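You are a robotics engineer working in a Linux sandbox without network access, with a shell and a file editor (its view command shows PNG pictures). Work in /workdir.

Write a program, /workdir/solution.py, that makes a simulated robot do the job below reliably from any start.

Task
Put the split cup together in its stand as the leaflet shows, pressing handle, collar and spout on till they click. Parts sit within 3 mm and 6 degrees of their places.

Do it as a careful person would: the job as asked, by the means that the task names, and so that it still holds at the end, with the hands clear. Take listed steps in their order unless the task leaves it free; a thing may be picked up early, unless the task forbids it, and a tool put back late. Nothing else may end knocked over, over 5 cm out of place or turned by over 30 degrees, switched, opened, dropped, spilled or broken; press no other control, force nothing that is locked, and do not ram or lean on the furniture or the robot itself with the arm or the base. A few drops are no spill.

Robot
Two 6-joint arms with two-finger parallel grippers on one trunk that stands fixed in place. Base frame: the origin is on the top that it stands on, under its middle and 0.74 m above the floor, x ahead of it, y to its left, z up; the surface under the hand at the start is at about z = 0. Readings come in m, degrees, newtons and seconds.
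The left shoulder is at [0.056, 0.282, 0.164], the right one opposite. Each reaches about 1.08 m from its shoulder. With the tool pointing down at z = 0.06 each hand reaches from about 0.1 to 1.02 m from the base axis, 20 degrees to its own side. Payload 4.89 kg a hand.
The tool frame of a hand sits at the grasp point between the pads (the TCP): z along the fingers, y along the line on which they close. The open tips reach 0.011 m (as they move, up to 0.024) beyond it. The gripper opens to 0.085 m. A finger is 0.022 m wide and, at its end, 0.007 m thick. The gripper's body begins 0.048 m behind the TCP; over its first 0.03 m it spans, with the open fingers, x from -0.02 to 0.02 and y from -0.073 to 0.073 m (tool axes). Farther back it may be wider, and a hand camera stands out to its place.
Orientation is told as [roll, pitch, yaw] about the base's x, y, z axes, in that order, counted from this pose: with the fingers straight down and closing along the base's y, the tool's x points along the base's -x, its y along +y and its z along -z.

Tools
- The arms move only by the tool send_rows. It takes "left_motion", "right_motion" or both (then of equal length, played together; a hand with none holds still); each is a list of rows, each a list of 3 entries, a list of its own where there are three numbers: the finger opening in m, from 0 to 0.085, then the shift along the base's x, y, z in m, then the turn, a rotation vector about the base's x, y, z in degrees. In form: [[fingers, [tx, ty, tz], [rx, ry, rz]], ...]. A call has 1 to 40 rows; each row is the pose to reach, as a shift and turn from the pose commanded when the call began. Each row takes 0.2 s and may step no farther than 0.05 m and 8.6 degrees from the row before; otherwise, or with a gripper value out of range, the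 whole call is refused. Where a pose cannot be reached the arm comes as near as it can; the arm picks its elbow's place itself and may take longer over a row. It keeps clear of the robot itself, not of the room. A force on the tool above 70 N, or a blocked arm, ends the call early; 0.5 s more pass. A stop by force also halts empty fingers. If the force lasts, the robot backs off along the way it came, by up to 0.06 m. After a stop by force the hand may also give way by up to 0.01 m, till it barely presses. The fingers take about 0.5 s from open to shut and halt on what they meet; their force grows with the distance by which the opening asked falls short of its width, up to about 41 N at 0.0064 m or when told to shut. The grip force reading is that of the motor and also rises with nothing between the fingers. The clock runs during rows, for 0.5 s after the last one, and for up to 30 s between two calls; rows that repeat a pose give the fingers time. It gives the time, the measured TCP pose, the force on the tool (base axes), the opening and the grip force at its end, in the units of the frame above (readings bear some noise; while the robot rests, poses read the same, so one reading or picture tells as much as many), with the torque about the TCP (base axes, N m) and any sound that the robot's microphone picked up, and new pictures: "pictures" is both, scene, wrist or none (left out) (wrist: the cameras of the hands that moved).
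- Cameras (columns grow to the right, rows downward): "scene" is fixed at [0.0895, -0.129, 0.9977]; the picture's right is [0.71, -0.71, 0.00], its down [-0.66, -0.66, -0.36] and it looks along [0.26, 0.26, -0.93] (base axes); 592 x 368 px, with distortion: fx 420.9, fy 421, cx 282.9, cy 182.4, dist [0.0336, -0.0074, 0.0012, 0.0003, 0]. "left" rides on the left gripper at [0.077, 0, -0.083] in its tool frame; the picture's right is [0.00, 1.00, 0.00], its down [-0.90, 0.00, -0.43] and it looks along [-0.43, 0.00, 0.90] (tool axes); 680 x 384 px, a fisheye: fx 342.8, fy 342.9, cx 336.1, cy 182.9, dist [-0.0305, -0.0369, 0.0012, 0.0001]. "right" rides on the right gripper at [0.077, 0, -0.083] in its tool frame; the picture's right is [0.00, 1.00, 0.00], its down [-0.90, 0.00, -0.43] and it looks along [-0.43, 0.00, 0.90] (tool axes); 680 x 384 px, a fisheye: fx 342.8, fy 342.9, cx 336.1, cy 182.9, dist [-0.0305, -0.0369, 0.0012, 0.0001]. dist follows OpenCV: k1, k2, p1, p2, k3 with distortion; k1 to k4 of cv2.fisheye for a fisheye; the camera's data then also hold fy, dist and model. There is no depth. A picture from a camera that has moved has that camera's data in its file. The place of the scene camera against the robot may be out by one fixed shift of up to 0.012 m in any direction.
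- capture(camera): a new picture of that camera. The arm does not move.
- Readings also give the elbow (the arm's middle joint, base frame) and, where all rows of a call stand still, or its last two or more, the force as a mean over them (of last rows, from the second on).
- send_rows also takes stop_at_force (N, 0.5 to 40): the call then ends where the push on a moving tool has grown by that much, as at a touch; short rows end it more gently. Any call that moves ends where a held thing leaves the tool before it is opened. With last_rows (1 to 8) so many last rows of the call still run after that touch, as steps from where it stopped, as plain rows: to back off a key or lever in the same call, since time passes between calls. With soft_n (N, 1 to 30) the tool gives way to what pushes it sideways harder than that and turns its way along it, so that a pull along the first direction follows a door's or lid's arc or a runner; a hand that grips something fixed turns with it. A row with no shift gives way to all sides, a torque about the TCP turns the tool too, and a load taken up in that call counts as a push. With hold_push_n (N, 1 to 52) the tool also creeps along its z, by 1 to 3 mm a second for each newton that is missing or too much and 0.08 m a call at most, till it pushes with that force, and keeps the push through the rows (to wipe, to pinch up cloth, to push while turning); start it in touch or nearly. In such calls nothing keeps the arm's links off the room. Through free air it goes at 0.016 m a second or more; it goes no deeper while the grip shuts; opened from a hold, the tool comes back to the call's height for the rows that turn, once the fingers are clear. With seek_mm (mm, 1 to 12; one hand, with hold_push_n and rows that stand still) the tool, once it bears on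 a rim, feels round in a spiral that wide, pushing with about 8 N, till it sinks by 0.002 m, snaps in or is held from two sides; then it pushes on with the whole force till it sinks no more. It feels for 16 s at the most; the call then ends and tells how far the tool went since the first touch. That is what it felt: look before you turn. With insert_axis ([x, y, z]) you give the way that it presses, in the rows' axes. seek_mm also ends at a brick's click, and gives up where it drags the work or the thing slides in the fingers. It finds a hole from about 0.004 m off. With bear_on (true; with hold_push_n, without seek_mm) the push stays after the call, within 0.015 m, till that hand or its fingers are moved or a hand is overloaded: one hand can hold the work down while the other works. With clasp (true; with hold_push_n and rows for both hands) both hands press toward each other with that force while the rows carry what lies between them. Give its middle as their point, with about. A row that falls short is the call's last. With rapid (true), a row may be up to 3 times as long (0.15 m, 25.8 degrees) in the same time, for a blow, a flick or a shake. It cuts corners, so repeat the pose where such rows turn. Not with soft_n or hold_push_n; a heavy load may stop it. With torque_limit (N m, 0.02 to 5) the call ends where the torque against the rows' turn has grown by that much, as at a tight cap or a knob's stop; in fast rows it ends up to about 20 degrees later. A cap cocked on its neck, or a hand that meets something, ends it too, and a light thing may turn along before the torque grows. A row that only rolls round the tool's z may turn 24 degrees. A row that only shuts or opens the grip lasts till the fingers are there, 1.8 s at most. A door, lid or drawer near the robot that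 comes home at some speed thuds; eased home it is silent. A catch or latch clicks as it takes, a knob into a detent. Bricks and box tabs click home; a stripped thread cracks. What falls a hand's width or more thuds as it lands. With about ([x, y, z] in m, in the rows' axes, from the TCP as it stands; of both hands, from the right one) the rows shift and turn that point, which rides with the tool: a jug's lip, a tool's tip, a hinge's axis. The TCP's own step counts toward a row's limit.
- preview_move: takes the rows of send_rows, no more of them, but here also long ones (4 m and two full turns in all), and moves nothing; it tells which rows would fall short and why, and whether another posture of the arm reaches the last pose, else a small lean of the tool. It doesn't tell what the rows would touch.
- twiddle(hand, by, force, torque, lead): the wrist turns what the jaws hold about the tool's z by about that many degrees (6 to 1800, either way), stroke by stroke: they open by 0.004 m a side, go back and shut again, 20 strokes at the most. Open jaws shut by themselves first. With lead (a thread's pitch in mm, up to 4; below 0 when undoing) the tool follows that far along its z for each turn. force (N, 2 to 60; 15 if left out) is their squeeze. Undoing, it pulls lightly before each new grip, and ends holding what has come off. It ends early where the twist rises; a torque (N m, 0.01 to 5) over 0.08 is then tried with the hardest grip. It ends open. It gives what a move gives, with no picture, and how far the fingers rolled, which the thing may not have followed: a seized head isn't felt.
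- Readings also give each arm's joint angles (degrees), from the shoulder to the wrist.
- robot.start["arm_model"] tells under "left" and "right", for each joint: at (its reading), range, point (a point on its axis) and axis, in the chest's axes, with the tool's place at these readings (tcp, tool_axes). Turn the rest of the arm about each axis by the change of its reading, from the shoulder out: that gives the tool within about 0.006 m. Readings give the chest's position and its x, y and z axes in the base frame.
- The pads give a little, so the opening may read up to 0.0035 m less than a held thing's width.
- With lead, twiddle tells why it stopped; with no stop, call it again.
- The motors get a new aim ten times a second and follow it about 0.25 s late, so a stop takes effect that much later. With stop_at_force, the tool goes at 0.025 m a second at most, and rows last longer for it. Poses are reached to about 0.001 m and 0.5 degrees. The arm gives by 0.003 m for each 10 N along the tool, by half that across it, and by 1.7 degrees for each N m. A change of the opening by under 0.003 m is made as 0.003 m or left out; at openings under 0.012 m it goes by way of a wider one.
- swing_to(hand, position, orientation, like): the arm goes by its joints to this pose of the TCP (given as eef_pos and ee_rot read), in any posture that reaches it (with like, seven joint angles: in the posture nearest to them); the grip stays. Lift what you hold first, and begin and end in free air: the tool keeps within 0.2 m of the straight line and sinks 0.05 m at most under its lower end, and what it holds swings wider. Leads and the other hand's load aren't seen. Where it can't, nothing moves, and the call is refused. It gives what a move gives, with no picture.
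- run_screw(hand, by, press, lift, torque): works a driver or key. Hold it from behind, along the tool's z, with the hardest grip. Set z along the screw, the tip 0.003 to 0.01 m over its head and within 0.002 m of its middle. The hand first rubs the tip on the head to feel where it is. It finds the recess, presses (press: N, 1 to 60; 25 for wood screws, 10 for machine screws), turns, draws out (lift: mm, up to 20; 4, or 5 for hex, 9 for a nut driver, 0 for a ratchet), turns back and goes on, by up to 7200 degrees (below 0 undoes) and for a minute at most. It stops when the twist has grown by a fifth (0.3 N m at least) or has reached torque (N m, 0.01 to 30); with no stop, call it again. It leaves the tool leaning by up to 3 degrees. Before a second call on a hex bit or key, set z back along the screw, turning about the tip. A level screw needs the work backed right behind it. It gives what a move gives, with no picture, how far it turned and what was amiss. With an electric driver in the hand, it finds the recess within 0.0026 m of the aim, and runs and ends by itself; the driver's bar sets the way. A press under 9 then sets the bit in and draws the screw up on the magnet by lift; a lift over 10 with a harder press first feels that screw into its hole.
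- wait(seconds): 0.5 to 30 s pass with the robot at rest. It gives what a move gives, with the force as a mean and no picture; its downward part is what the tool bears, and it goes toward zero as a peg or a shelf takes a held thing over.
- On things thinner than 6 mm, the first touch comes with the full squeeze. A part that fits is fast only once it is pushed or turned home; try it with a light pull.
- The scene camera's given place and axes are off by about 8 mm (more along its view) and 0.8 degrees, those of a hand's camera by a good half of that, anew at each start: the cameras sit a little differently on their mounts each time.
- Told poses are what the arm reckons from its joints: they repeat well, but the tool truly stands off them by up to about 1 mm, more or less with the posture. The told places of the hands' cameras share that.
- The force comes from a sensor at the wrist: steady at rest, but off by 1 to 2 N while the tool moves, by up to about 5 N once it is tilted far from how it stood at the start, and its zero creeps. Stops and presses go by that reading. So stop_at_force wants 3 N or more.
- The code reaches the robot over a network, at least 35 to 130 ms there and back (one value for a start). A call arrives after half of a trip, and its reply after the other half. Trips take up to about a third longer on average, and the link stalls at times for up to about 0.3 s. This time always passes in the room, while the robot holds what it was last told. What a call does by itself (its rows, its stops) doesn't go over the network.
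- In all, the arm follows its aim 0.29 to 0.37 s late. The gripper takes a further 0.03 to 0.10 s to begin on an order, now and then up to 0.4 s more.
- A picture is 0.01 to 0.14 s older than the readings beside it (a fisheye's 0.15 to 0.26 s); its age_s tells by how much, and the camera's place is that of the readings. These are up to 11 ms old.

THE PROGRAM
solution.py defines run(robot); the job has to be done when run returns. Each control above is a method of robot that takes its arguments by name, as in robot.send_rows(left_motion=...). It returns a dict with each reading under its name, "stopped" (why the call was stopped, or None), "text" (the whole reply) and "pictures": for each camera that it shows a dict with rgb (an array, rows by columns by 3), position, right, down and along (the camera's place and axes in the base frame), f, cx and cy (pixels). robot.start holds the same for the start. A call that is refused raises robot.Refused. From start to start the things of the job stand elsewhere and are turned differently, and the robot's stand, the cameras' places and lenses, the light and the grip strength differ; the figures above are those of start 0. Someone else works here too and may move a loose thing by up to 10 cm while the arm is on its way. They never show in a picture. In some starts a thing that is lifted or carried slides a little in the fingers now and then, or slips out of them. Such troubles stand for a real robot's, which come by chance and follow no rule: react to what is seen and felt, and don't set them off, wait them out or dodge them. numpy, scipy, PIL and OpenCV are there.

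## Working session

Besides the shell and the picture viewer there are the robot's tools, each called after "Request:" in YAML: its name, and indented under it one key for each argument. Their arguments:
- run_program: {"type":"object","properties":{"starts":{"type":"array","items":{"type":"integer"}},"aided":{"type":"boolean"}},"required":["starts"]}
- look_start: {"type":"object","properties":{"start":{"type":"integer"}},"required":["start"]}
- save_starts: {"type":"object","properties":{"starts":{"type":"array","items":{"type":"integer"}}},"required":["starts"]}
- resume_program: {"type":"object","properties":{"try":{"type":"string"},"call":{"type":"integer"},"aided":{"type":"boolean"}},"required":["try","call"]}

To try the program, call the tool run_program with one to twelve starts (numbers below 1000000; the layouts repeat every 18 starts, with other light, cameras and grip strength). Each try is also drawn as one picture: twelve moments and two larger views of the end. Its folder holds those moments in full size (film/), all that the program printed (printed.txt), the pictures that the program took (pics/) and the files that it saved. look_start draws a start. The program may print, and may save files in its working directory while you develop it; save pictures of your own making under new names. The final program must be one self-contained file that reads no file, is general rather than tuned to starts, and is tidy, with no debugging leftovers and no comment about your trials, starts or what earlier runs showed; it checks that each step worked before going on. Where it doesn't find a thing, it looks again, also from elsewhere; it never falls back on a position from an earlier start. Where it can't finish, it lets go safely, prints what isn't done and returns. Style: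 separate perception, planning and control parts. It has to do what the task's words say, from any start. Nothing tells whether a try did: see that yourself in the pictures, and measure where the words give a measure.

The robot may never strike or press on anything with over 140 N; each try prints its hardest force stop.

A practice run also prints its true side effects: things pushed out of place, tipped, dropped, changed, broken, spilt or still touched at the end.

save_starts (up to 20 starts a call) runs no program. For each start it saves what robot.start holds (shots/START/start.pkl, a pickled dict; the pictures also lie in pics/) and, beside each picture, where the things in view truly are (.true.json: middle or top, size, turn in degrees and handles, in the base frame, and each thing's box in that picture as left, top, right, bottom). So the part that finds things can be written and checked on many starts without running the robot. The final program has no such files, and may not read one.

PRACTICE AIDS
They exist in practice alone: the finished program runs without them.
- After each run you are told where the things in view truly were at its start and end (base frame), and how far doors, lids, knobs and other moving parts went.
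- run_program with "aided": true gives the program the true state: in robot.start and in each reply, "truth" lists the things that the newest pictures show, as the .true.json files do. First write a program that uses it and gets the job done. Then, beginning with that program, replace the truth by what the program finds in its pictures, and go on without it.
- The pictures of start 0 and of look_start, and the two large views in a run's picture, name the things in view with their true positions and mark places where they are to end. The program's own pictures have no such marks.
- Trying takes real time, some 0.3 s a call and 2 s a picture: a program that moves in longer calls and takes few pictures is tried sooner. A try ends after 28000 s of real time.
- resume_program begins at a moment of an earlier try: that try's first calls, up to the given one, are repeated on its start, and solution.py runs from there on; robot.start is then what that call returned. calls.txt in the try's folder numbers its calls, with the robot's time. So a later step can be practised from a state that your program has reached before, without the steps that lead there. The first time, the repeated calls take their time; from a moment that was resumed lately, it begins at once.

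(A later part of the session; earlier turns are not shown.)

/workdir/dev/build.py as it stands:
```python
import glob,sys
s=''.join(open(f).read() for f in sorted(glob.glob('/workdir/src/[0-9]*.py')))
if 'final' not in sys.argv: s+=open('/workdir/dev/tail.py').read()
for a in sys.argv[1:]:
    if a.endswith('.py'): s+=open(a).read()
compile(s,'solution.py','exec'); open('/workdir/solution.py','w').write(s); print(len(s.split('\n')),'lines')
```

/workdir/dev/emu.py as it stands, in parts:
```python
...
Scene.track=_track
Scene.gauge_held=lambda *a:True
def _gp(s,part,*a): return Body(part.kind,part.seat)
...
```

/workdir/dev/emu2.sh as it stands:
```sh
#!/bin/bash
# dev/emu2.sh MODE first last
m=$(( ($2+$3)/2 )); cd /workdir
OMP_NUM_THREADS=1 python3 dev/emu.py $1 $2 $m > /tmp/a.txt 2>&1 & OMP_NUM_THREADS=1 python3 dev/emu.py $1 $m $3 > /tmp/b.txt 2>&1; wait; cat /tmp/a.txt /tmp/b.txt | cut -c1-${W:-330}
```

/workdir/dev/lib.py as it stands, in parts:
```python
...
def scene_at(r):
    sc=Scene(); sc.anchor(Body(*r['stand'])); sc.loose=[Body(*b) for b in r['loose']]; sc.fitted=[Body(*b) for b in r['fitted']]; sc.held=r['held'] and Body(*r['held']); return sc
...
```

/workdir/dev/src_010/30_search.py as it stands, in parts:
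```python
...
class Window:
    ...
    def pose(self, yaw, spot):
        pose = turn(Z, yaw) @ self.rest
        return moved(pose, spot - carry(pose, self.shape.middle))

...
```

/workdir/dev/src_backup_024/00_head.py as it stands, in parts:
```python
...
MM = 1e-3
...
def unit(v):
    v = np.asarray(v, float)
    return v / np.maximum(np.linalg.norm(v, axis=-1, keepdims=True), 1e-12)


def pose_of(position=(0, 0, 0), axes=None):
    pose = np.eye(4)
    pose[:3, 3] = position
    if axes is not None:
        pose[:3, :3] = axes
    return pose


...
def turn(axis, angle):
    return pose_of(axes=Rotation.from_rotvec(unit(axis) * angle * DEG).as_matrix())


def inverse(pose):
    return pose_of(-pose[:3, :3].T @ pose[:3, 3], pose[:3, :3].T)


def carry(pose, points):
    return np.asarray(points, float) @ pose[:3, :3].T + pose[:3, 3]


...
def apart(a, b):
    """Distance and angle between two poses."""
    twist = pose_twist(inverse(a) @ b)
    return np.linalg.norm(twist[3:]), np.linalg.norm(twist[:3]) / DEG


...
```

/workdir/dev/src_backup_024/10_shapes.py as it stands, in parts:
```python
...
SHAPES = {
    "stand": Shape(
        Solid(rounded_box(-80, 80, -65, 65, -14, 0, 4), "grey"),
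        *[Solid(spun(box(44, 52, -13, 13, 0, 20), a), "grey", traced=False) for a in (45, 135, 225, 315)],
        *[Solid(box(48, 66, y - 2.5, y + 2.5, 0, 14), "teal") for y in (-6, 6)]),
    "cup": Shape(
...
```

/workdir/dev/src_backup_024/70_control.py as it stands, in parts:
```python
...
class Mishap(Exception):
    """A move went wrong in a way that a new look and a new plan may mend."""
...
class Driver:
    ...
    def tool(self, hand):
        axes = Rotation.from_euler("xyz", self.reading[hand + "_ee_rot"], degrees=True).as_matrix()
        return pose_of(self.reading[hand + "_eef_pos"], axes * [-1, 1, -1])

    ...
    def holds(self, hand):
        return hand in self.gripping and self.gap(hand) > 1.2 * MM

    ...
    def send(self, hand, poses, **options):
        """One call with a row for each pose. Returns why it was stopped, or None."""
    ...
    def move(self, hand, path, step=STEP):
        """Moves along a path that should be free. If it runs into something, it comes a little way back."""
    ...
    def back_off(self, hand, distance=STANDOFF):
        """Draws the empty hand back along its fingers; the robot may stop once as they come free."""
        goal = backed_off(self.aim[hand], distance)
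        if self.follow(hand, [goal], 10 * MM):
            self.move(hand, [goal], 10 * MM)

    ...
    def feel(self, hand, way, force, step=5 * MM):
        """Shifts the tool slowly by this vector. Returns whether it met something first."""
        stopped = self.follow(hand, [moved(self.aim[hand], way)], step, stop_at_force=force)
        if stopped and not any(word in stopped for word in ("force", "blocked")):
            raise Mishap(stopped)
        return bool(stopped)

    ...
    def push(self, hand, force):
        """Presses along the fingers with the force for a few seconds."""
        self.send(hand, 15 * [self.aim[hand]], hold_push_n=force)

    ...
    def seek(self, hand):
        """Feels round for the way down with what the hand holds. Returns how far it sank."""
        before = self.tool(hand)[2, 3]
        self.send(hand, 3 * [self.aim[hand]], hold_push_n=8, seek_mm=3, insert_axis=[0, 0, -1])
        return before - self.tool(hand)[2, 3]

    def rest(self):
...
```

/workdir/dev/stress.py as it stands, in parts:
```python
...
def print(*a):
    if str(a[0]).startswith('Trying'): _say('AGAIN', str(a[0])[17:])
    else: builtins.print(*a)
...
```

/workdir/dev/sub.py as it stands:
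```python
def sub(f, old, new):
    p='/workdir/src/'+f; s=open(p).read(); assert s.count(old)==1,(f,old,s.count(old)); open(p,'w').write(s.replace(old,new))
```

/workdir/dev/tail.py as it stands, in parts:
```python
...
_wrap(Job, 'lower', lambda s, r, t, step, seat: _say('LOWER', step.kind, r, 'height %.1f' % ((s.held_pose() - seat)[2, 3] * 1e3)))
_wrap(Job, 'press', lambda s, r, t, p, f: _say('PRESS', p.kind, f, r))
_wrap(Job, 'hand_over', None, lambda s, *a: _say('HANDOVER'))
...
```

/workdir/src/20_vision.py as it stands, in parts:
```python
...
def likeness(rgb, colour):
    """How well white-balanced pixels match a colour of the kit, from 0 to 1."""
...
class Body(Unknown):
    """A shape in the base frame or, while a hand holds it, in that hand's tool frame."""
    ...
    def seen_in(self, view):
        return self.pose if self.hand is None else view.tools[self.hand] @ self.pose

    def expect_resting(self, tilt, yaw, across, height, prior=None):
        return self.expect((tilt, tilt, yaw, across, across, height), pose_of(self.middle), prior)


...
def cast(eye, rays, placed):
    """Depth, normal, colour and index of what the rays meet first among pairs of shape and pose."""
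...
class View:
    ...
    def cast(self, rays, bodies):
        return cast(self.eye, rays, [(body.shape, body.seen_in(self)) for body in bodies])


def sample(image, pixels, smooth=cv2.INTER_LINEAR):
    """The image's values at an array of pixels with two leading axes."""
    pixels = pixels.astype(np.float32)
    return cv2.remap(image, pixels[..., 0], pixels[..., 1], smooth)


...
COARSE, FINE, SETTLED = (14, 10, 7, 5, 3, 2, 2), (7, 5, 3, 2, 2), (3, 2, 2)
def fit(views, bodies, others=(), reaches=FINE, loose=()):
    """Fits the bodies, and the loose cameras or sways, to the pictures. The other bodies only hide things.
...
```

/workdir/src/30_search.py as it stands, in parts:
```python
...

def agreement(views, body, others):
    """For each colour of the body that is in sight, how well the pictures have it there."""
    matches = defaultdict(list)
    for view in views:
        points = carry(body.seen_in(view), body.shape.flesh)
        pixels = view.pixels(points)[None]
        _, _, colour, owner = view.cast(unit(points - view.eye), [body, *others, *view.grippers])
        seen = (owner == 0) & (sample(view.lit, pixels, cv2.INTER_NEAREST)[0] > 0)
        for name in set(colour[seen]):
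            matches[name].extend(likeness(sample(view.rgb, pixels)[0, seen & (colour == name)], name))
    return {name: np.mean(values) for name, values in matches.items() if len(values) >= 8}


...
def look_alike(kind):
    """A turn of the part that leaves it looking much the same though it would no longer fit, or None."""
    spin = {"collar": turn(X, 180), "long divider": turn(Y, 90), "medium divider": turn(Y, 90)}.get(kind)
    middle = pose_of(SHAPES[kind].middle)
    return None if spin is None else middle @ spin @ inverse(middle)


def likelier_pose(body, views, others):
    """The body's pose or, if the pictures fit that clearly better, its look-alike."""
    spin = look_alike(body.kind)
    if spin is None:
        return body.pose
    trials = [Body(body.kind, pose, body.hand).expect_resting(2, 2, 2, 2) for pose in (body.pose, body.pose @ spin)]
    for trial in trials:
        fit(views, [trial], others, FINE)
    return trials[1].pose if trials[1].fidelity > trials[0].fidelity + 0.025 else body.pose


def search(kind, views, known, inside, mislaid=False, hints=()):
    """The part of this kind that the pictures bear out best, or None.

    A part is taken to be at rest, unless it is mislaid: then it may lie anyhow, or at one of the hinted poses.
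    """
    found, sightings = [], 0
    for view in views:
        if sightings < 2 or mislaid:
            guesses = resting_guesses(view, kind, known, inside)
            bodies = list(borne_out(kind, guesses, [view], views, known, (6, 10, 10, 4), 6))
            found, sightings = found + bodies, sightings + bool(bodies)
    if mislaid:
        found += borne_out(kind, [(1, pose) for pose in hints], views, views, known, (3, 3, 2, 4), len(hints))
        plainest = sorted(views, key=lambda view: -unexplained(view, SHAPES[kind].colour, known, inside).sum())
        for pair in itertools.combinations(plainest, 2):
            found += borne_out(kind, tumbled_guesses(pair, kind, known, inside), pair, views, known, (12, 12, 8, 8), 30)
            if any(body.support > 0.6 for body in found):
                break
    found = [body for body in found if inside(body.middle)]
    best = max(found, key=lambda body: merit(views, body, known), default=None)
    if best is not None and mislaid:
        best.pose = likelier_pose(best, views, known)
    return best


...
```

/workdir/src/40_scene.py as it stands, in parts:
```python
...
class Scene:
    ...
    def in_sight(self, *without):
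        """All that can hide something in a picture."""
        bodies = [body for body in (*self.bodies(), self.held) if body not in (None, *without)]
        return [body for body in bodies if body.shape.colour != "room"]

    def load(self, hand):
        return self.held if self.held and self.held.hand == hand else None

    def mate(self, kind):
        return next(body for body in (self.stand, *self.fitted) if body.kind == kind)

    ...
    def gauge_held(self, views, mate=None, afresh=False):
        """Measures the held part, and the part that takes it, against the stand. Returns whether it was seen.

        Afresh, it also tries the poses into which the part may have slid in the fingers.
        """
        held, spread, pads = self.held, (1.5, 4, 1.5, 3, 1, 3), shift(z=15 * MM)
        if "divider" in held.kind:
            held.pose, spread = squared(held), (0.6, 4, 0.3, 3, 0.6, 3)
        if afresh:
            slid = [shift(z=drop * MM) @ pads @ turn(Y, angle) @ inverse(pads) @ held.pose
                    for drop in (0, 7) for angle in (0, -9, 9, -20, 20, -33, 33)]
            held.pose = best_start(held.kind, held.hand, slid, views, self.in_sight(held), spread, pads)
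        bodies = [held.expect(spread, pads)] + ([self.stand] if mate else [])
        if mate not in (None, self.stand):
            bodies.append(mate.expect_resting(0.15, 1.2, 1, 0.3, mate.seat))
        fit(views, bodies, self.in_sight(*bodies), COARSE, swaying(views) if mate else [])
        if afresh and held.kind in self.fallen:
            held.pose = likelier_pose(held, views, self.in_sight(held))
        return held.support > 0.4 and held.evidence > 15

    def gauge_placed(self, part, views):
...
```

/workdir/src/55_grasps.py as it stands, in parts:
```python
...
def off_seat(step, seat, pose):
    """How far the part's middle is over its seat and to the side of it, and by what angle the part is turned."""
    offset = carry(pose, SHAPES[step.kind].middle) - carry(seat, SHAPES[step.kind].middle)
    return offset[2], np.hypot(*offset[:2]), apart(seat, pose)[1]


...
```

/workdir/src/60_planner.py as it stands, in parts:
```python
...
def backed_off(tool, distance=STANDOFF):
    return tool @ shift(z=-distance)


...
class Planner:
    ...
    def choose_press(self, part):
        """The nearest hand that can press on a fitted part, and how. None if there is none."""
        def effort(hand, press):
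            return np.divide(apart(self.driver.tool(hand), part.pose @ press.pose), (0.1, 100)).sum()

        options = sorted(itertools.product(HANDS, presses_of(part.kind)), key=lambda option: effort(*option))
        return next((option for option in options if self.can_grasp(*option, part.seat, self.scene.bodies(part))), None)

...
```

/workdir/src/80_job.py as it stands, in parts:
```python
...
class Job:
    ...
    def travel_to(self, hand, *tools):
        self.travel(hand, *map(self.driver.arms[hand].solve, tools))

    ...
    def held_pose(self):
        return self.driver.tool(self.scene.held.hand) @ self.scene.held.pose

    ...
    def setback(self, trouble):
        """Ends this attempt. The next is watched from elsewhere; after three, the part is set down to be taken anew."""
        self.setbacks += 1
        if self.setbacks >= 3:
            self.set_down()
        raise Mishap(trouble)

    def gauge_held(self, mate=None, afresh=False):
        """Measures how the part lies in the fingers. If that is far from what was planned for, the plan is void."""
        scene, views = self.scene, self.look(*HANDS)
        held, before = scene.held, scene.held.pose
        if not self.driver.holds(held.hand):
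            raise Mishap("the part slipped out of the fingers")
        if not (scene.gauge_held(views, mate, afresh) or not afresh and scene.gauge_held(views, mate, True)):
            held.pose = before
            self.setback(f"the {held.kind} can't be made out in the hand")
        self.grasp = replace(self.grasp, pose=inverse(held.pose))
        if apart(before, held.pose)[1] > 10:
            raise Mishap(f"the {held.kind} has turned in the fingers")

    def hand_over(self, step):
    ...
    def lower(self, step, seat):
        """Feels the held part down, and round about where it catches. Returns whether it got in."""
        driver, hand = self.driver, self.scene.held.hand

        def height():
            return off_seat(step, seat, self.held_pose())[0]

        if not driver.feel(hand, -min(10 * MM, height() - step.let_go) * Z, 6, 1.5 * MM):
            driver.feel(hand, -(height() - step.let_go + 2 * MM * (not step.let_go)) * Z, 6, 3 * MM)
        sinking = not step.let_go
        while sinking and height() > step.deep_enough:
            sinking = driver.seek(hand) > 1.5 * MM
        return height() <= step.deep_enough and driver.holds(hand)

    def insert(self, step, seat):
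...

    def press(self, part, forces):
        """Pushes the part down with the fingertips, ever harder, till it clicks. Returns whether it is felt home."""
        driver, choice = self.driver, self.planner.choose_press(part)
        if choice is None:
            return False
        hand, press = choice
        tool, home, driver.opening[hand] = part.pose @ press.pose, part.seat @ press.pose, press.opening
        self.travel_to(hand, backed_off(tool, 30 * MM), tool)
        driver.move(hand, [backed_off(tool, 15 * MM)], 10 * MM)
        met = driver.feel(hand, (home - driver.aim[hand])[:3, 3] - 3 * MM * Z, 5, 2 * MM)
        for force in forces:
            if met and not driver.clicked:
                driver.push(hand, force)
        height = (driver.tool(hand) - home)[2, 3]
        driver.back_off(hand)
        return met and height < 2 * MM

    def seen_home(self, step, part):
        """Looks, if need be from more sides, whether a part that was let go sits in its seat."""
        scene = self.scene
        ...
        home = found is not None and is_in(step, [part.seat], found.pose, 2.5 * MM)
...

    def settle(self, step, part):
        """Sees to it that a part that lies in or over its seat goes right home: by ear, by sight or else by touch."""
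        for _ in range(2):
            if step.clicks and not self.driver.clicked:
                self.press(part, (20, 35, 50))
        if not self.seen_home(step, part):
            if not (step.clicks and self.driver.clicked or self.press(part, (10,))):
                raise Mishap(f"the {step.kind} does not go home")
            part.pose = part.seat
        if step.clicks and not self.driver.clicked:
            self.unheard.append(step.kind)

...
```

```bash
cd /workdir && cp -r src dev/src_backup_029 && cat > /tmp/e.py <<'EOF'
exec(open('/workdir/dev/sub.py').read())
sub('30_search.py','''def agreement(views, body, others):
    """For each colour of the body that is in sight, how well the pictures have it there."""
    matches = defaultdict(list)
    for view in views:
        points = carry(body.seen_in(view), body.shape.flesh)
        pixels = view.pixels(points)[None]
        _, _, colour, owner = view.cast(unit(points - view.eye), [body, *others, *view.grippers])
        seen = (owner == 0) & (sample(view.lit, pixels, cv2.INTER_NEAREST)[0] > 0)
        for name in set(colour[seen]):
            matches[name].extend(likeness(sample(view.rgb, pixels)[0, seen & (colour == name)], name))
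    return {name: np.mean(values) for name, values in matches.items() if len(values) >= 8}
''','''def sight_lines(view, body, others):
    """Rays on which the body should show, with the colour that it has there and the picture's pixel."""
    points = carry(body.seen_in(view), body.shape.flesh)
    rays, pixels = unit(points - view.eye), view.pixels(points)[None]
    _, _, colours, owner = view.cast(rays, [body, *others, *view.grippers])
    seen = (owner == 0) & (sample(view.lit, pixels, cv2.INTER_NEAREST)[0] > 0)
    return rays[seen], colours[seen], sample(view.rgb, pixels)[0, seen]


def agreement(views, body, others):
    """For each colour of the body that is in sight, how well the pictures have it there."""
    matches = defaultdict(list)
    for view in views:
        _, colours, rgb = sight_lines(view, body, others)
        for name in set(colours):
            matches[name].extend(likeness(rgb[colours == name], name))
    return {name: np.mean(values) for name, values in matches.items() if len(values) >= 8}


def key_votes(views, cup, others):
    """How much the pictures speak for the cup's teal key being where this pose puts it; below zero, against."""
    votes = 0.0
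    for view in views:
        rays, colours, rgb = sight_lines(view, cup, others)
        telling = (colours == "teal") & (view.cast(rays, others)[2] != "teal")
        votes += np.sum(likeness(rgb[telling], "teal") - 0.08)
    return votes
''')
sub('30_search.py','''    spin = {"collar": turn(X, 180), "long divider": turn(Y, 90), "medium divider": turn(Y, 90)}.get(kind)
    middle = pose_of(SHAPES[kind].middle)
    return None if spin is None else middle @ spin @ inverse(middle)
''','''    spins = {"cup": turn(Z, 180), "collar": turn(X, 180), "long divider": turn(Y, 90), "medium divider": turn(Y, 90)}
    middle = pose_of(SHAPES[kind].middle)
    return middle @ spins[kind] @ inverse(middle) if kind in spins else None
''')
sub('30_search.py','''    """The body's pose or, if the pictures fit that clearly better, its look-alike."""
    spin = look_alike(body.kind)
    if spin is None:
        return body.pose
    trials = [Body(body.kind, pose, body.hand).expect_resting(2, 2, 2, 2) for pose in (body.pose, body.pose @ spin)]
    for trial in trials:
        fit(views, [trial], others, FINE)
    return trials[1].pose if trials[1].fidelity > trials[0].fidelity + 0.025 else body.pose
''','''    """The body's pose or, if the pictures fit that clearly better, its look-alike. The cup is told by its key."""
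    spin = look_alike(body.kind)
    if spin is None:
        return body.pose
    same, turned = (Body(body.kind, pose, body.hand) for pose in (body.pose, body.pose @ spin))
    if body.kind == "cup":
        return turned.pose if key_votes(views, turned, others) > key_votes(views, same, others) + 0.7 else body.pose
    for trial in (same, turned):
        fit(views, [trial.expect_resting(2, 2, 2, 2)], others, FINE)
    return turned.pose if turned.fidelity > same.fidelity + 0.025 else body.pose
''')
sub('30_search.py','''    if best is not None and mislaid:
''','''    if best is not None and (mislaid or kind == "cup"):
''')
sub('40_scene.py','''        if afresh and held.kind in self.fallen:
            held.pose = likelier_pose(held, views, self.in_sight(held))
        return held.support > 0.4 and held.evidence > 15
''','''        seen = held.support > 0.4 and held.evidence > 15
        if seen and (held.kind == "cup" or afresh and held.kind in self.fallen):
            held.pose = likelier_pose(held, views, self.in_sight(held))
        return seen
''')
sub('80_job.py','''            raise Mishap(f"the {held.kind} has turned in the fingers")
''','''            raise Mishap(f"the {held.kind} lies otherwise in the fingers than was planned for")
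        if mate and mate.support < 0.18:
            self.setback(f"the {mate.kind} is not seen in its place")
''')
sub('80_job.py','''        sinking = not step.let_go
        while sinking and height() > step.deep_enough:
            sinking = driver.seek(hand) > 1.5 * MM
        return height() <= step.deep_enough and driver.holds(hand)
''','''        if not step.let_go and height() > step.deep_enough:
            driver.seek(hand)
        aside = off_seat(step, seat, self.held_pose())[1]
        return height() <= step.deep_enough and aside < 8 * MM and driver.holds(hand)
''')
sub('70_control.py','''        """Feels round for the way down with what the hand holds. Returns how far it sank."""
        before = self.tool(hand)[2, 3]
        self.send(hand, 3 * [self.aim[hand]], hold_push_n=8, seek_mm=3, insert_axis=[0, 0, -1])
        return before - self.tool(hand)[2, 3]
''','''        """Feels round for the way down with what the hand holds."""
        self.send(hand, 3 * [self.aim[hand]], hold_push_n=8, seek_mm=3, insert_axis=[0, 0, -1])
''')
sub('80_job.py','''    def press(self, part, forces):
        """Pushes the part down with the fingertips, ever harder, till it clicks. Returns whether it is felt home."""
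        driver, choice = self.driver, self.planner.choose_press(part)
        if choice is None:
            return False
        hand, press = choice
        tool, home, driver.opening[hand] = part.pose @ press.pose, part.seat @ press.pose, press.opening
        self.travel_to(hand, backed_off(tool, 30 * MM), tool)
        driver.move(hand, [backed_off(tool, 15 * MM)], 10 * MM)
        met = driver.feel(hand, (home - driver.aim[hand])[:3, 3] - 3 * MM * Z, 5, 2 * MM)
        for force in forces:
            if met and not driver.clicked:
                driver.push(hand, force)
        height = (driver.tool(hand) - home)[2, 3]
        driver.back_off(hand)
        return met and height < 2 * MM
''','''    def press(self, step, part, forces):
        """Pushes the part down with the fingertips, ever harder, till it clicks. Returns whether it is felt home.

        It is only pushed while it is felt at a height that it can have in its seat.
        """
        driver, choice = self.driver, self.planner.choose_press(part)
        if choice is None:
            return False
        hand, press = choice
        tool, home, driver.opening[hand] = part.pose @ press.pose, part.seat @ press.pose, press.opening

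        def felt_under(highest):
            return met and -7 * MM < (driver.tool(hand) - home)[2, 3] < highest

        self.travel_to(hand, backed_off(tool, 30 * MM), tool)
        driver.move(hand, [backed_off(tool, 15 * MM)], 10 * MM)
        met = driver.feel(hand, (home - driver.aim[hand])[:3, 3] - 3 * MM * Z, 5, 2 * MM)
        for force in forces:
            if felt_under(step.let_go + 3.5 * MM) and not driver.clicked:
                driver.push(hand, force)
        is_home = felt_under(2 * MM)
        driver.back_off(hand)
        return is_home
''')
sub('80_job.py','''                self.press(part, (20, 35, 50))
        if not self.seen_home(step, part):
            if not (step.clicks and self.driver.clicked or self.press(part, (10,))):
''','''                self.press(step, part, (20, 35, 50))
        if not self.seen_home(step, part):
            if not (self.driver.clicked if step.clicks else self.press(step, part, (10,))):
''')
EOF
python3 /tmp/e.py && sed -i "s/^_wrap(Job, 'press', lambda s, r, t, p, f:/_wrap(Job, 'press', lambda s, r, t, st, p, f:/" dev/tail.py && sed -i 's/^Scene.gauge_held=lambda \*a:True/Scene.gauge_held=lambda s,v,mate=None,*a:(mate and setattr(mate,"support",1),True)[1]/' dev/emu.py && grep -n "gauge_held" dev/emu.py && cat > dev/key.py <<'EOF'
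exec(open('/workdir/dev/lib.py').read())
import sys
from multiprocessing import Pool
def one(d):
    rec,cams,V=load(d); out=[]
    for i,(k,r) in enumerate(rec):
        if k not in ('find','gauge_held') or r['stand'] is None: continue
        sc=scene_at(r); a=r['args']
        if k=='find':
            if a[0]!='cup': continue
            nxt=next(r2 for k2,r2 in rec[i+1:] if k2 not in ('view','start')); s2=scene_at(nxt)
            part=next((b for b in s2.loose if b.kind=='cup'),None)
            if part is None: continue
            views=[V[x[1]] for x in a[1]]; others=sc.in_sight(); before=part.pose; part.pose=likelier_pose(part,views,others)
        else:
            if sc.held.kind!='cup': continue
            views=[V[x[1]] for x in a[0]]; mate=None if a[1] is None else sc.mate(a[1][1][0]); before=sc.held.pose
            sc.gauge_held(views,mate,a[2]); part=sc.held; others=sc.in_sight(part)
        s=[key_votes(views,Body('cup',p,part.hand),others) for p in (part.pose,part.pose@turn(Z,180))]
        out.append('%s %.1f|%.1f%s'%(k[-4:],*s,' FLIPPED' if apart(before,part.pose)[1]>90 else ''))
    return d[5:]+' '+'; '.join(out)
D=sorted(os.path.dirname(f) for g in sys.argv[1:] for f in glob.glob(g+'/rec.pkl'))
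with Pool(2) as p:
    for l in p.imap(one,D): print(l[:260],flush=True)
EOF
OMP_NUM_THREADS=1 timeout 560 python3 dev/key.py 'runs/018_*' 'runs/019_*' 'runs/02[0-6]_*' 2>&1 | tail -60
```

```text
112:Scene.gauge_held=lambda s,v,mate=None,*a:(mate and setattr(mate,"support",1),True)[1]
018_start37 find 39.6|-5.7; held 25.6|-1.2; held 25.7|-1.2
018_start40 find 8.9|-7.4; held 23.9|-0.7; held 23.4|-0.9
018_start41 find 53.2|-1.7; held 24.7|-1.5; held 24.3|-1.6
019_start42 find 47.2|-6.5; held 24.5|0.0; held 25.5|0.0
019_start44 find 96.0|-8.1; held 28.1|0.0; held 25.4|0.0
019_start47 find 92.3|0.0; held 26.1|-1.8; held 25.2|-1.8
019_start49 find 18.1|-10.2; held 25.6|0.0; held 23.4|0.0
019_start50 find 67.1|-3.4; held 24.2|0.0; held 20.7|0.0
019_start51 find 34.8|-8.2; held 24.8|-1.5; held 25.5|-1.7
019_start52 find 61.4|0.0; held 25.7|-1.4; held 25.6|-1.8
019_start53 find 36.5|-3.8; held 26.5|-0.8; held 25.7|-1.1
019_start54 find 67.0|0.0; held 25.2|-0.2; held 24.4|-0.2
020_start55 find 34.7|-7.1; held 25.6|-1.1; held 25.6|-1.1
020_start56 find 86.1|0.0; held 25.8|-1.0; held 25.7|-1.1; held 25.6|-1.1; held 25.7|-1.1
020_start57 find 55.6|-5.0; find 0.0|-2.0; held 23.6|-2.6; held 22.2|-2.5
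021_start58 find 36.6|-7.4; find 17.6|-9.4; held 0.0|-1.8; held -0.1|-1.7; held 15.1|-2.6; held 11.7|-2.4
021_start59 find 30.1|-1.8; held 24.8|-1.6; held 25.1|-1.6
021_start60 find 37.7|-5.9; held 27.6|0.0; held 27.3|0.0
023_start113 find 56.9|-1.4; held 24.9|-1.5; held 24.9|-1.6
024_start61 find 53.7|-0.1; find 0.0|-1.8; held 25.6|-1.1; held 25.6|-1.1
024_start62 find 35.2|-8.0; find 27.6|-8.4; held 18.3|-0.4; held 17.4|-0.4
024_start63 find 53.0|-4.6; find 0.0|-10.6; held 0.0|-0.9; held 0.0|-2.2; held 0.0|-2.1
026_start124 find 24.3|0.0 FLIPPED; held 0.0|-2.2 FLIPPED; held 0.0|-2.2 FLIPPED
```

```bash
cd /workdir && timeout 570 dev/emu2.sh plain 0 18; python3 dev/build.py
```

```text
0 L0 ok 17s   {'HO-han': 1}
1 L1 ok 14s   {'HO-han': 1}
2 L2 ok 18s   {'HO-han': 1}
3 L3 ok 13s   
4 L4 ok 15s   {'HO-han': 1}
5 L5 ok 12s   
6 L6 ok 12s   
7 L7 ok 16s   
8 L8 ok 13s   
9 L9 ok 16s   {'HO-han': 1}
10 L10 ok 12s   
11 L11 ok 12s   
12 L12 ok 14s   
13 L13 ok 13s   {'HO-han': 1}
14 L14 ok 11s   {'HO-han': 1}
15 L15 ok 21s  {'the handle had to be dragged clear first.': 1} {'DRAG': 1}
16 L16 ok 14s   {'HO-han': 1}
17 L17 ok 12s   
2305 lines
```

Request:
run_program:
  starts: [124,121]
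  aided: true

```text
start 124: the program ran to its end; ended at 772 s after 374 calls; force stops 0; side effects: none; picture: runs/030_start124/film.png
truly, at the start (base frame, m): split cup middle [0.192, 0.229, 0.049], turned -51.0 degrees; long divider middle [0.234, -0.14, 0.047], turned -90.0 degrees; medium divider middle [0.324, -0.14, 0.047], turned -90.0 degrees; medium divider middle [0.414, -0.14, 0.047], turned -90.0 degrees; short divider middle [0.279, -0.27, 0.047], turned -90.0 degrees; short divider middle [0.369, -0.27, 0.047], turned -90.0 degrees; dust lid middle [0.433, 0.06, 0.026], turned -90.0 degrees; cup handle middle [0.255, 0.376, 0.018], turned -22.0 degrees; cup collar middle [0.39, 0.236, 0.017], turned -48.0 degrees; cup spout middle [0.398, 0.37, 0.076], turned -90.0 degrees; split cup leaflet middle [0.6, 0.058, 0.133], turned -90.0 degrees; split cup board middle [0.323, 0.06, 0.033], turned -90.0 degrees; cup stand middle [0.293, 0.06, 0.026], turned -90.0 degrees
truly, at the end (base frame, m): split cup middle [0.293, 0.06, 0.063], turned -90.0 degrees; dust lid middle [0.293, 0.059, 0.12], turned -90.0 degrees; cup handle middle [0.294, -0.017, 0.065], turned -89.0 degrees; cup collar middle [0.293, 0.06, 0.103], turned -55.0 degrees; cup spout middle [0.293, 0.126, 0.094], turned -90.0 degrees; split cup leaflet middle [0.6, 0.058, 0.133], turned -90.0 degrees; cup stand middle [0.293, 0.06, 0.026], turned -90.0 degrees; split cup board middle [0.323, 0.06, 0.033], turned -90.0 degrees
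Trying again, as the fingers did not get hold of the collar.
The cup is put together.

start 121: the program ran to its end; ended at 774 s after 375 calls; force stops 0; side effects: none; picture: runs/030_start121/film.png
truly, at the start (base frame, m): split cup middle [0.134, 0.21, 0.046], turned 101.0 degrees; long divider middle [0.234, -0.14, 0.047], turned -90.0 degrees; medium divider middle [0.324, -0.14, 0.047], turned -90.0 degrees; medium divider middle [0.414, -0.14, 0.047], turned -90.0 degrees; short divider middle [0.279, -0.27, 0.047], turned -90.0 degrees; short divider middle [0.369, -0.27, 0.047], turned -90.0 degrees; dust lid middle [0.433, 0.06, 0.026], turned -90.0 degrees; cup handle middle [0.188, 0.429, 0.018], turned -26.0 degrees; cup collar middle [0.328, 0.226, 0.017], turned 132.0 degrees; cup spout middle [0.398, 0.37, 0.076], turned -90.0 degrees; split cup leaflet middle [0.598, 0.06, 0.133], turned -90.0 degrees; split cup board middle [0.323, 0.06, 0.033], turned -90.0 degrees; cup stand middle [0.293, 0.06, 0.026], turned -90.0 degrees
truly, at the end (base frame, m): split cup middle [0.291, 0.059, 0.063], turned -91.0 degrees; dust lid middle [0.292, 0.059, 0.12], turned -92.0 degrees; cup handle middle [0.29, -0.017, 0.065], turned -91.0 degrees; cup collar middle [0.291, 0.059, 0.103], turned 134.0 degrees; cup spout middle [0.292, 0.125, 0.094], turned -91.0 degrees; split cup leaflet middle [0.598, 0.06, 0.133], turned -90.0 degrees; cup stand middle [0.291, 0.06, 0.026], turned -91.0 degrees; split cup board middle [0.323, 0.06, 0.033], turned -90.0 degrees
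Trying again, as the handle can't be made out in the hand.
Trying again, as the handle lies otherwise in the fingers than was planned for.
The cup is put together.
```

```bash
cd /workdir && grep -n -B12 -A12 "did not get hold" runs/030_start124/log.txt | cut -c1-230; echo ======; awk '/PLAN handle/{f=1} f' runs/030_start121/log.txt | cut -c1-250 | head -90
```

```text
237-  #254 t=533.6 r n=15 g=0 d=[0. 0. 0.] r=0 {'hold_push_n': 20} -> [293.7   0.4 116.6] F [-0.7, -2.0, 18.0] gap 0.0/36.7 heard: snap
238-  #255 t=536.3 r n=10 g=0 d=[-0.1 -0.1 50. ] r=0  -> [292.9  -0.1 159.2] F [-0.1, -0.2, 0.1] gap 0.0/37.2 
239-PRESS handle (20, 35, 50) True
240-PLACED v[58, 59] True handle [292.0 5.2 61.0] rpy [  0.7   0.6 -89.5] sup 0.81 ev 112 vs truth [-0.9  0.6  1.9] tilt 0
241-  #259 t=541.2 l n=10 g=24 d=[ -30.3   -8.  -177.9] r=2  -> [388.8 276.9  92.6] F [0.6, 0.1, 0.4] gap 24.1/0.0 
242-PLAN collar 0.6s ('left', 'grasp', '[0.0 40.4 33.0] rpy [180.   0. 180.]', 'w', 15.0, 'lean 0')
243-TRACK v60 True collar [389.6 236.3 8.9] rpy [-0.   0.4  2.2] sup 0.87 ev 790 vs truth [-0.4  0.3 -0.1] tilt 0
244-  #262 t=544.8 l n=7 g=24 d=[ -0.9  -0.2 -22.6] r=1  -> [388.4 277.1  69.8] F [-0.3, 0.1, 0.6] gap 24.1/0.0 
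245-  #263 t=547.5 l n=10 g=24 d=[ -0.2  -0.2 -28. ] r=0 {'stop_at_force': 8} -> [388.3 277.1  41.4] F [-0.2, -0.1, 0.6] gap 24.1/0.0 
246-  #264 t=549.0 l n=3 g=0 d=[0. 0. 0.] r=0  -> [388.4 277.1  41.4] F [-0.1, 0.0, 0.4] gap 0.0/37.6 
247-  #265 t=550.7 l n=3 g=24 d=[0. 0. 0.] r=0  -> [388.4 277.1  41.3] F [-0.2, -0.1, 0.6] gap 24.1/0.1 
248-  #266 t=553.4 l n=10 g=24 d=[ 0.2  0.2 50. ] r=0  -> [388.1 277.   91.6] F [-0.2, 0.4, -0.7] gap 24.1/0.0 
249:MISHAP the fingers did not get hold of the collar
250-  #268 t=557.3 l n=10 g=24 d=[ 31.6   7.8 178.5] r=2  -> [419.9 284.7 270.3] F [-0.3, 0.4, -0.3] gap 24.1/0.0 
251-  #269 t=560.9 r n=14 g=0 d=[ 127.1 -285.   110.8] r=0  -> [ 420.3 -284.6  270.1] F [0.0, -0.5, 0.2] gap 0.0/37.4 
252-  #270 t=562.7 r n=5 g=0 d=[-0.1 -0.2 -0. ] r=0  -> [ 420.3 -284.6  269.9] F [0.2, -0.4, 0.2] gap 0.0/37.6 
253-  #271 t=565.0 l n=8 g=24 d=[  2.1 -49.2 -15.8] r=26  -> [422.2 235.8 254.3] F [-1.5, 1.2, -0.2] gap 24.1/0.0 
254-  #272 t=566.7 l n=3 g=85 d=[0. 0. 0.] r=0  -> [422.2 235.9 254.3] F [-1.9, 1.2, -0.3] gap 85.3/0.1 
255-  #275 t=570.7 l n=10 g=85 d=[-117.3   -1.9  -76.5] r=35  -> [304.6 233.5 177.6] F [0.8, -0.3, 0.7] gap 85.3/0.0 
256-  #278 t=575.6 l n=14 g=85 d=[40.4 74.8  0.1] r=60  -> [345.  308.1 178.2] F [-0.2, 0.3, -0.1] gap 85.3/0.0 
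257-FIND v[61, 62, 63] 12.9s collar ['collar [314.4 278.5 9.5] rpy [ -0.2  -0.2 -83.4] sup 0.80 ev 747 vs truth [-0.6  0.6  0.5] tilt 0']
258-  #281 t=592.7 l n=10 g=24 d=[-70.5 -34.2 -85.3] r=26  -> [274.7 274.3  92.7] F [-0.4, 0.3, 0.7] gap 24.5/0.0 
259-PLAN collar 0.3s ('left', 'grasp', '[-0.0 -40.4 33.0] rpy [180.   0. 180.]', 'w', 15.0, 'lean 0')
260-TRACK v64 True collar [315.1 278.7 8.7] rpy [ -0.4   0.2 -84.6] sup 0.78 ev 926 vs truth [ 0.1  0.7 -0.3] tilt 0
261-  #284 t=596.5 l n=7 g=24 d=[  0.7   0.5 -22.7] r=1  -> [275.1 274.6  69.9] F [0.2, -0.2, 0.3] gap 24.5/0.0 
======
PLAN handle 1.3s ('left', 'grasp', '[44.5 19.1 -22.1] rpy [  0. -45.  90.]', 'w', 14.5, 'lean 46')
TRACK v56 True handle [170.8 443.5 18.0] rpy [ 89.2  -0.2 -26.1] sup 0.87 ev 342 vs truth [-1.5 -0.1  0.2] tilt 90
  #211 t=422.3 l n=7 g=24 d=[ -7.7 -14.9 -15.1] r=0  -> [229.7 462.2  56.1] F [0.0, -1.4, 0.9] gap 23.6/0.1 
  #212 t=425.0 l n=10 g=24 d=[ -8.9 -18.1 -19.4] r=0 {'stop_at_force': 8} -> [221.1 444.2  37.6] F [-0.1, -1.6, 1.0] gap 23.6/0.1 
  #213 t=426.5 l n=3 g=0 d=[0. 0. 0.] r=0  -> [221.1 444.3  37.6] F [-0.2, -1.4, 0.7] gap 14.8/45.5 
  #214 t=430.1 l n=14 g=0 d=[ 0.  0. 45.] r=0 {'stop_at_force': 35} -> [219.  441.8  79.6] F [-4.5, -5.1, -10.6] gap 15.6/46.1 
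HANDOVER
  #215 t=434.9 r n=18 g=12 d=[ 154.  -342.8   90.8] r=90  -> [ 420.3 -284.7  269.4] F [-0.6, 1.1, -0.1] gap 12.0/0.0 
  #216 t=443.1 l n=37 g=0 d=[ 164.3 -400.4  174.2] r=55  -> [384.5  43.8 256.6] F [-2.5, -2.0, -0.2] gap 15.2/45.8 
  #217 t=448.3 r n=22 g=27 d=[-26.7 182.6  -9.4] r=119  -> [ 393.8 -102.5  260.5] F [-2.9, 3.1, -1.3] gap 26.8/0.1 
  #218 t=450.6 r n=8 g=27 d=[16.6 28.5 17.1] r=33  -> [410.1 -73.5 278.1] F [-4.1, 3.2, -2.3] gap 26.8/0.1 
PLAN handle 0.1s ('right', 'grasp', '[27.0 0.0 47.4] rpy [180.   0.   0.]', 'w', 18.0, 'lean 69')
HELD v[57, 58] False handle [-16.7 44.0 37.5] rpy [ -1.    2.  -89.4] sup 0.35 ev 70 vs truth [-0.9  0.6 -1.8] tilt 124 at [367.7 4.9 214.0] rpy [110.8 -20.7  26.4] mate None 1.2s
MISHAP the handle can't be made out in the hand
  #223 t=459.4 r n=22 g=27 d=[  -6.4 -152.   -30.2] r=119  -> [ 403.6 -225.5  247.6] F [-0.8, 1.6, -0.4] gap 26.8/0.0 
  #224 t=461.8 r n=8 g=27 d=[ 16.4 -59.3  22.4] r=33  -> [ 419.8 -284.8  270.1] F [0.4, 0.7, -0.2] gap 26.8/0.1 
HANDOVER
  #225 t=463.6 l n=5 g=0 d=[-1.2 -2.4 -2.8] r=1  -> [383.4  41.2 253.9] F [-2.8, -1.5, -0.2] gap 14.8/45.9 
  #226 t=468.8 r n=22 g=27 d=[-31.5 178.5 -13.5] r=118  -> [ 389.1 -106.5  256.3] F [-3.3, 2.9, -2.1] gap 26.8/0.1 
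  #227 t=471.1 r n=8 g=27 d=[15.9 27.7 16. ] r=33  -> [404.1 -79.2 272.1] F [-4.1, 3.6, -2.1] gap 26.8/0.0 
PLAN handle 0.1s ('right', 'grasp', '[21.0 0.0 47.4] rpy [180.   0.   0.]', 'w', 18.0, 'lean 69')
HELD v[59, 60] True handle [-16.4 44.4 36.6] rpy [  3.7   2.  -89.9] sup 0.50 ev 102 vs truth [-1.1  1.1 -1.8] tilt 124 at [366.5 2.9 211.3] rpy [115.4 -20.9  27. ] mate None 1.0s
MISHAP the handle lies otherwise in the fingers than was planned for
  #232 t=479.8 r n=22 g=27 d=[  -2.7 -148.4  -26.6] r=119  -> [ 401.5 -227.2  245.8] F [-1.0, 1.7, -0.3] gap 26.8/0.0 
  #233 t=482.1 r n=8 g=27 d=[ 18.4 -57.7  24.2] r=33  -> [ 420.1 -284.8  270.3] F [-0.2, 0.3, -0.3] gap 26.8/0.1 
HANDOVER
  #234 t=487.4 l n=22 g=0 d=[  3.9 -25.9  -0.3] r=113  -> [387.4  15.3 253.4] F [-3.1, -2.4, -0.3] gap 14.8/46.1 
  #235 t=492.0 r n=19 g=27 d=[ 53.6 193.4 -25.6] r=90  -> [473.7 -91.9 244. ] F [-4.6, 4.8, -3.3] gap 26.8/0.1 
PLAN handle 0.1s ('right', 'grasp', '[15.0 0.0 47.4] rpy [180.   0.   0.]', 'w', 18.0, 'lean 88')
HELD v[61, 62] True handle [-14.5 44.1 36.4] rpy [ 13.    0.9 -90.1] sup 0.65 ev 113 vs truth [-0.2  0.8 -0.1] tilt 81 at [438.6 -0.3 228.7] rpy [ -78.8  -48.7 -154.7] mate None 1.2s
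TRACK v63 True handle [438.6 -0.7 228.8] rpy [ -77.   -48.5 -156.5] sup 0.60 ev 52 vs truth [-0.5  0.8  0.1] tilt 81
  #241 t=497.9 r n=7 g=27 d=[-3.3 24.7  7. ] r=10  -> [470.2 -66.9 251.4] F [-3.5, 3.9, -3.4] gap 26.8/0.1 
  #242 t=500.6 r n=10 g=27 d=[-15.1  23.1  -4.2] r=0 {'stop_at_force': 8} -> [454.9 -43.8 247.5] F [-2.8, 4.6, -3.3] gap 26.8/0.1 
  #243 t=502.2 r n=3 g=0 d=[0. 0. 0.] r=0  -> [455.  -43.8 247.5] F [-2.5, 4.3, -3.6] gap 18.0/46.1 
  #244 t=503.8 l n=3 g=24 d=[0. 0. 0.] r=0  -> [387.2  15.3 253.4] F [-2.6, -2.3, 0.0] gap 23.6/0.2 
  #245 t=506.5 l n=10 g=24 d=[-20.6  45.5   1.6] r=0  -> [366.8  60.8 254.9] F [-3.1, -3.1, 0.0] gap 23.6/0.1 
  #246 t=511.6 l n=21 g=24 d=[ 53.4 224.1  15. ] r=89  -> [420.  285.  269.8] F [0.5, -0.3, 0.1] gap 23.6/0.1 
SEAT [292.8 3.9 59.0] rpy [  0.  -0. -90.] lean 0
  #247 t=516.7 r n=21 g=0 d=[-162.5   26.1  -60. ] r=116  -> [293.3 -17.6 187.4] F [0.0, -0.2, -0.8] gap 18.0/45.9 
  #248 t=518.7 r n=6 g=0 d=[ -0.    6.6 -42. ] r=10  -> [293.2 -11.3 145.2] F [0.2, 0.6, 0.1] gap 18.0/45.6 
WATCH 0.1s 12 [array([ 69.3 , -19.41, 134.67, 135.05, 110.57,  44.22])]
  #249 t=522.4 l n=14 g=24 d=[-240.4 -196.7  -51.8] r=50  -> [180.   88.5 217.5] F [-1.1, -0.1, 0.3] gap 23.6/0.2 
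  #250 t=524.1 l n=3 g=85 d=[0. 0. 0.] r=0  -> [180.   88.5 217.5] F [-1.0, -0.1, 0.5] gap 85.2/0.2 
HELD v[64, 65] True handle [-15.5 -2.3 47.0] rpy [-179.2    0.4   -0.2] sup 0.74 ev 115 vs truth [ 2.5 -0.3  0.5] tilt 1 at [295.6 4.2 98.2] rpy [  1.   -0.3 -89.9] mate [292.6 60.6 23.0] rpy [  0.1  -0.1 -89.9] 0.67 1.6s
  #254 t=529.0 r n=6 g=0 d=[-2.  -0.6 -9.3] r=1  -> [290.9 -11.8 135.5] F [0.3, 0.5, 0.7] gap 18.0/45.2 
HELD v[66, 67] True handle [-15.5 -2.2 47.1] rpy [-179.9    0.5   -0.1] sup 0.77 ev 116 vs truth [ 1.7 -0.5 -0.2] tilt 1 at [292.6 4.0 88.6] rpy [ -0.5  -0.1 -90. ] mate [292.5 60.7 23.1] rpy [  0.1  -0.1 -89.9] 0.66 0.4s
  #258 t=532.5 r n=5 g=0 d=[-0.5  0.  -2.7] r=1  -> [290.9 -11.9 133.3] F [-0.2, -0.1, 0.3] gap 18.0/45.5 
  #259 t=533.6 r n=2 g=0 d=[-0.3  0.2  0. ] r=0  -> [290.  -11.5 133.3] F [0.0, 0.4, 0.2] gap 18.0/45.6 
  #260 t=534.7 r n=2 g=0 d=[ 0.3 -0.1  0. ] r=0  -> [290.  -11.5 133.3] F [-0.5, 0.3, 0.1] gap 18.0/45.5 
  #261 t=535.9 r n=2 g=0 d=[ 0.3 -0.1  0. ] r=0  -> [290.8 -11.6 133.3] F [-0.7, 0.0, 0.4] gap 18.0/45.7 
  #262 t=537.0 r n=2 g=0 d=[-0.2 -0.   0. ] r=0  -> [290.8 -11.6 133.3] F [-0.4, 0.1, 0.4] gap 18.0/45.1 
  #263 t=539.9 r n=11 g=0 d=[  0.   0. -10.] r=0 {'stop_at_force': 6} -> [290.6 -11.7 123.3] F [0.0, 0.5, -0.2] gap 18.0/45.9 
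  #264 t=542.5 r n=11 g=0 d=[  0.    0.  -19.2] r=0 {'stop_at_force': 6} -> [290.7 -11.5 107.3] F [0.1, 0.0, 1.8] gap 18.0/45.4 stopped in row 10 (right hand): TOUCH
LOWER handle True height 1.2
  #265 t=544.0 r n=3 g=27 d=[0. 0. 0.] r=0  -> [290.7 -11.5 107.3] F [-0.3, 0.1, 0.1] gap 26.8/0.0 
  #266 t=546.8 r n=10 g=27 d=[ 0.3 -0.3 50. ] r=0  -> [290.9 -11.7 156.8] F [0.1, 0.3, 0.0] gap 26.8/0.0 
  #267 t=548.6 r n=5 g=0 d=[ 1.5 12.5 -8.6] r=1  -> [292.5   0.5 148.6] F [-0.2, 0.2, -0.2] gap 0.0/36.8 
  #268 t=550.5 r n=6 g=0 d=[  0.   0. -15.] r=0  -> [292.4   0.3 133.5] F [0.0, 0.2, 0.1] gap 0.0/36.8 
  #269 t=553.4 r n=14 g=0 d=[  0.1   0.1 -19.2] r=0 {'stop_at_force': 5} -> [293.    1.2 118.2] F [0.5, -0.2, 0.8] gap 0.0/36.9 stopped in row 12 (right hand): TOUCH
  #270 t=557.2 r n=15 g=0 d=[0. 0. 0.] r=0 {'hold_push_n': 20} -> [293.6   1.1 116.9] F [-1.8, -1.6, 21.1] gap 0.0/35.3 heard: snap
  #271 t=559.9 r n=10 g=0 d=[ 0.   0.1 50. ] r=0  -> [292.8   0.9 158.9] F [0.2, 0.2, -0.7] gap 0.0/37.1 
PRESS handle (20, 35, 50) True
PLACED v[68, 69] True handle [292.7 3.8 58.8] rpy [ -0.   -0.3 -90.3] sup 0.80 ev 127 vs truth [ 2.5 -0.7  0. ] tilt 0
  #275 t=566.3 l n=15 g=24 d=[ 108.7  139.5 -125.4] r=57  -> [289.2 228.   92.7] F [0.3, -0.3, 0.9] gap 24.4/0.0 
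PLAN collar 1.0s ('left', 'grasp', '[-40.4 0.0 33.0] rpy [180.   0.  90.]', 'w', 15.0, 'lean 0')
TRACK v70 True collar [328.8 227.2 8.2] rpy [-0.1 -0.  -1.4] sup 0.87 ev 870 vs truth [ 0.8  1.2 -0.8] tilt 0
  #278 t=569.9 l n=7 g=24 d=[ -0.4   0.3 -23.3] r=0  -> [288.2 227.9  68.6] F [0.4, -0.3, 1.0] gap 24.4/0.1 
  #279 t=572.6 l n=10 g=24 d=[  0.1   0.1 -27.8] r=0 {'stop_at_force': 8} -> [288.3 227.9  41.2] F [0.6, -0.2, 0.7] gap 24.4/0.0 
  #280 t=574.2 l n=3 g=0 d=[0. 0. 0.] r=0  -> [288.3 227.9  41.2] F [0.7, -0.6, 0.7] gap 15.6/45.6 
  #281 t=577.7 l n=14 g=0 d=[ 0.  0. 45.] r=0 {'stop_at_force': 35} -> [288.1 228.6  85.8] F [0.5, -0.1, -0.5] gap 15.6/45.7 
SEAT [292.5 60.8 95.1] rpy [-0.1 -0.1  0.1] lean 0
  #282 t=582.3 r n=18 g=0 d=[ 127.3 -285.9  111.1] r=90  -> [ 419.9 -285.3  269.9] F [-0.2, 0.7, 0.5] gap 0.0/36.7 
  #283 t=585.4 l n=12 g=0 d=[ -36.2 -167.4   64.9] r=2  -> [252.2  61.2 151.4] F [0.6, 0.0, 0.5] gap 15.6/45.5 
WATCH 0.1s 13 [array([  30.66,   17.47,   90.38,   87.71,   69.63, -136.45])]
  #284 t=590.7 r n=22 g=0 d=[  4.9 224.3 -39.4] r=120  -> [424.7 -60.9 230.4] F [-0.5, 0.5, -0.2] gap 0.0/36.7 
  #285 t=593.5 r n=10 g=0 d=[-31.8  91.9 -28.6] r=45  -> [393.2  30.9 201.9] F [-0.4, 0.7, -0.5] gap 0.0/37.2 
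  #286 t=595.4 r n=3 g=85 d=[0. 0. 0.] r=0  -> [393.3  30.9 201.9] F [-0.6, 1.1, -0.6] gap 85.2/0.0 
HELD v[71, 72] True collar [0.2 42.1 32.2] rpy [-179.7    0.1   89.8] sup 0.73 ev 348 vs truth [2.2 0.4 0.1] tilt 0 at [294.2 61.5 119.1] rpy [ 0.2 -0.   0.3] mate [292.8 60.6 23.1] rpy [  0.   -0.  -90.3] 0.63 3.8s
  #290 t=602.4 l n=6 g=0 d=[-1.3 -0.4 -9.8] r=0  -> [251.   60.7 141.4] F [0.4, -0.3, 0.5] gap 15.6/46.1 
HELD v[73, 74] True collar [0.2 42.2 32.0] rpy [-179.9   -0.    89.5] sup 0.73 ev 346 vs truth [ 2.1  0.9 -0.7] tilt 0 at [293.1 60.9 109.3] rpy [-0.   0.1  0.6] mate [293.1 60.6 23.0] rpy [ -0.1  -0.  -90.1] 0.54 0.8s
  #294 t=606.3 l n=5 g=0 d=[ 0.1 -0.2 -3.4] r=0  -> [251.   60.4 138.3] F [0.4, -0.1, 0.3] gap 15.6/45.9 
  #295 t=609.2 l n=11 g=0 d=[  0.   0. -10.] r=0 {'stop_at_force': 6} -> [250.8  60.6 127.9] F [0.7, -0.3, 2.1] gap 15.6/46.0 
  #296 t=610.7 l n=5 g=0 d=[ 0.   0.  -2.9] r=0 {'stop_at_force': 6} -> [250.9  60.5 127.9] F [0.3, -0.1, 1.9] gap 15.6/45.8 stopped in row 5 (left hand): TOUCH
LOWER collar True height 1.1
  #297 t=612.2 l n=3 g=24 d=[0. 0. 0.] r=0  -> [250.9  60.5 127.8] F [0.2, 0.0, 1.1] gap 24.4/0.1 
  #298 t=615.0 l n=10 g=24 d=[-0.2  0.2 50. ] r=0  -> [250.9  60.6 178. ] F [0.2, -0.2, 0.2] gap 24.4/0.1 
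  #299 t=620.3 r n=22 g=85 d=[  41.7 -237.6   59.1] r=120  -> [ 434.7 -206.5  260.5] F [-0.1, 0.8, -0.2] gap 85.2/0.0 
  #300 t=623.1 r n=10 g=85 d=[-14.7 -78.4   9.2] r=45  -> [ 420.  -284.9  270.2] F [0.1, 0.9, -0.3] gap 85.2/0.0 
  #301 t=625.0 l n=6 g=72 d=[ 42.4   0.  -20. ] r=0  -> [293.   60.9 157.4] F [0.2, -0.2, 0.8] gap 72.4/0.1 
  #302 t=627.0 l n=6 g=72 d=[  0.1  -0.1 -14.8] r=0  -> [293.2  60.7 142.7] F [0.8, 0.2, 1.0] gap 72.4/0.2 
```

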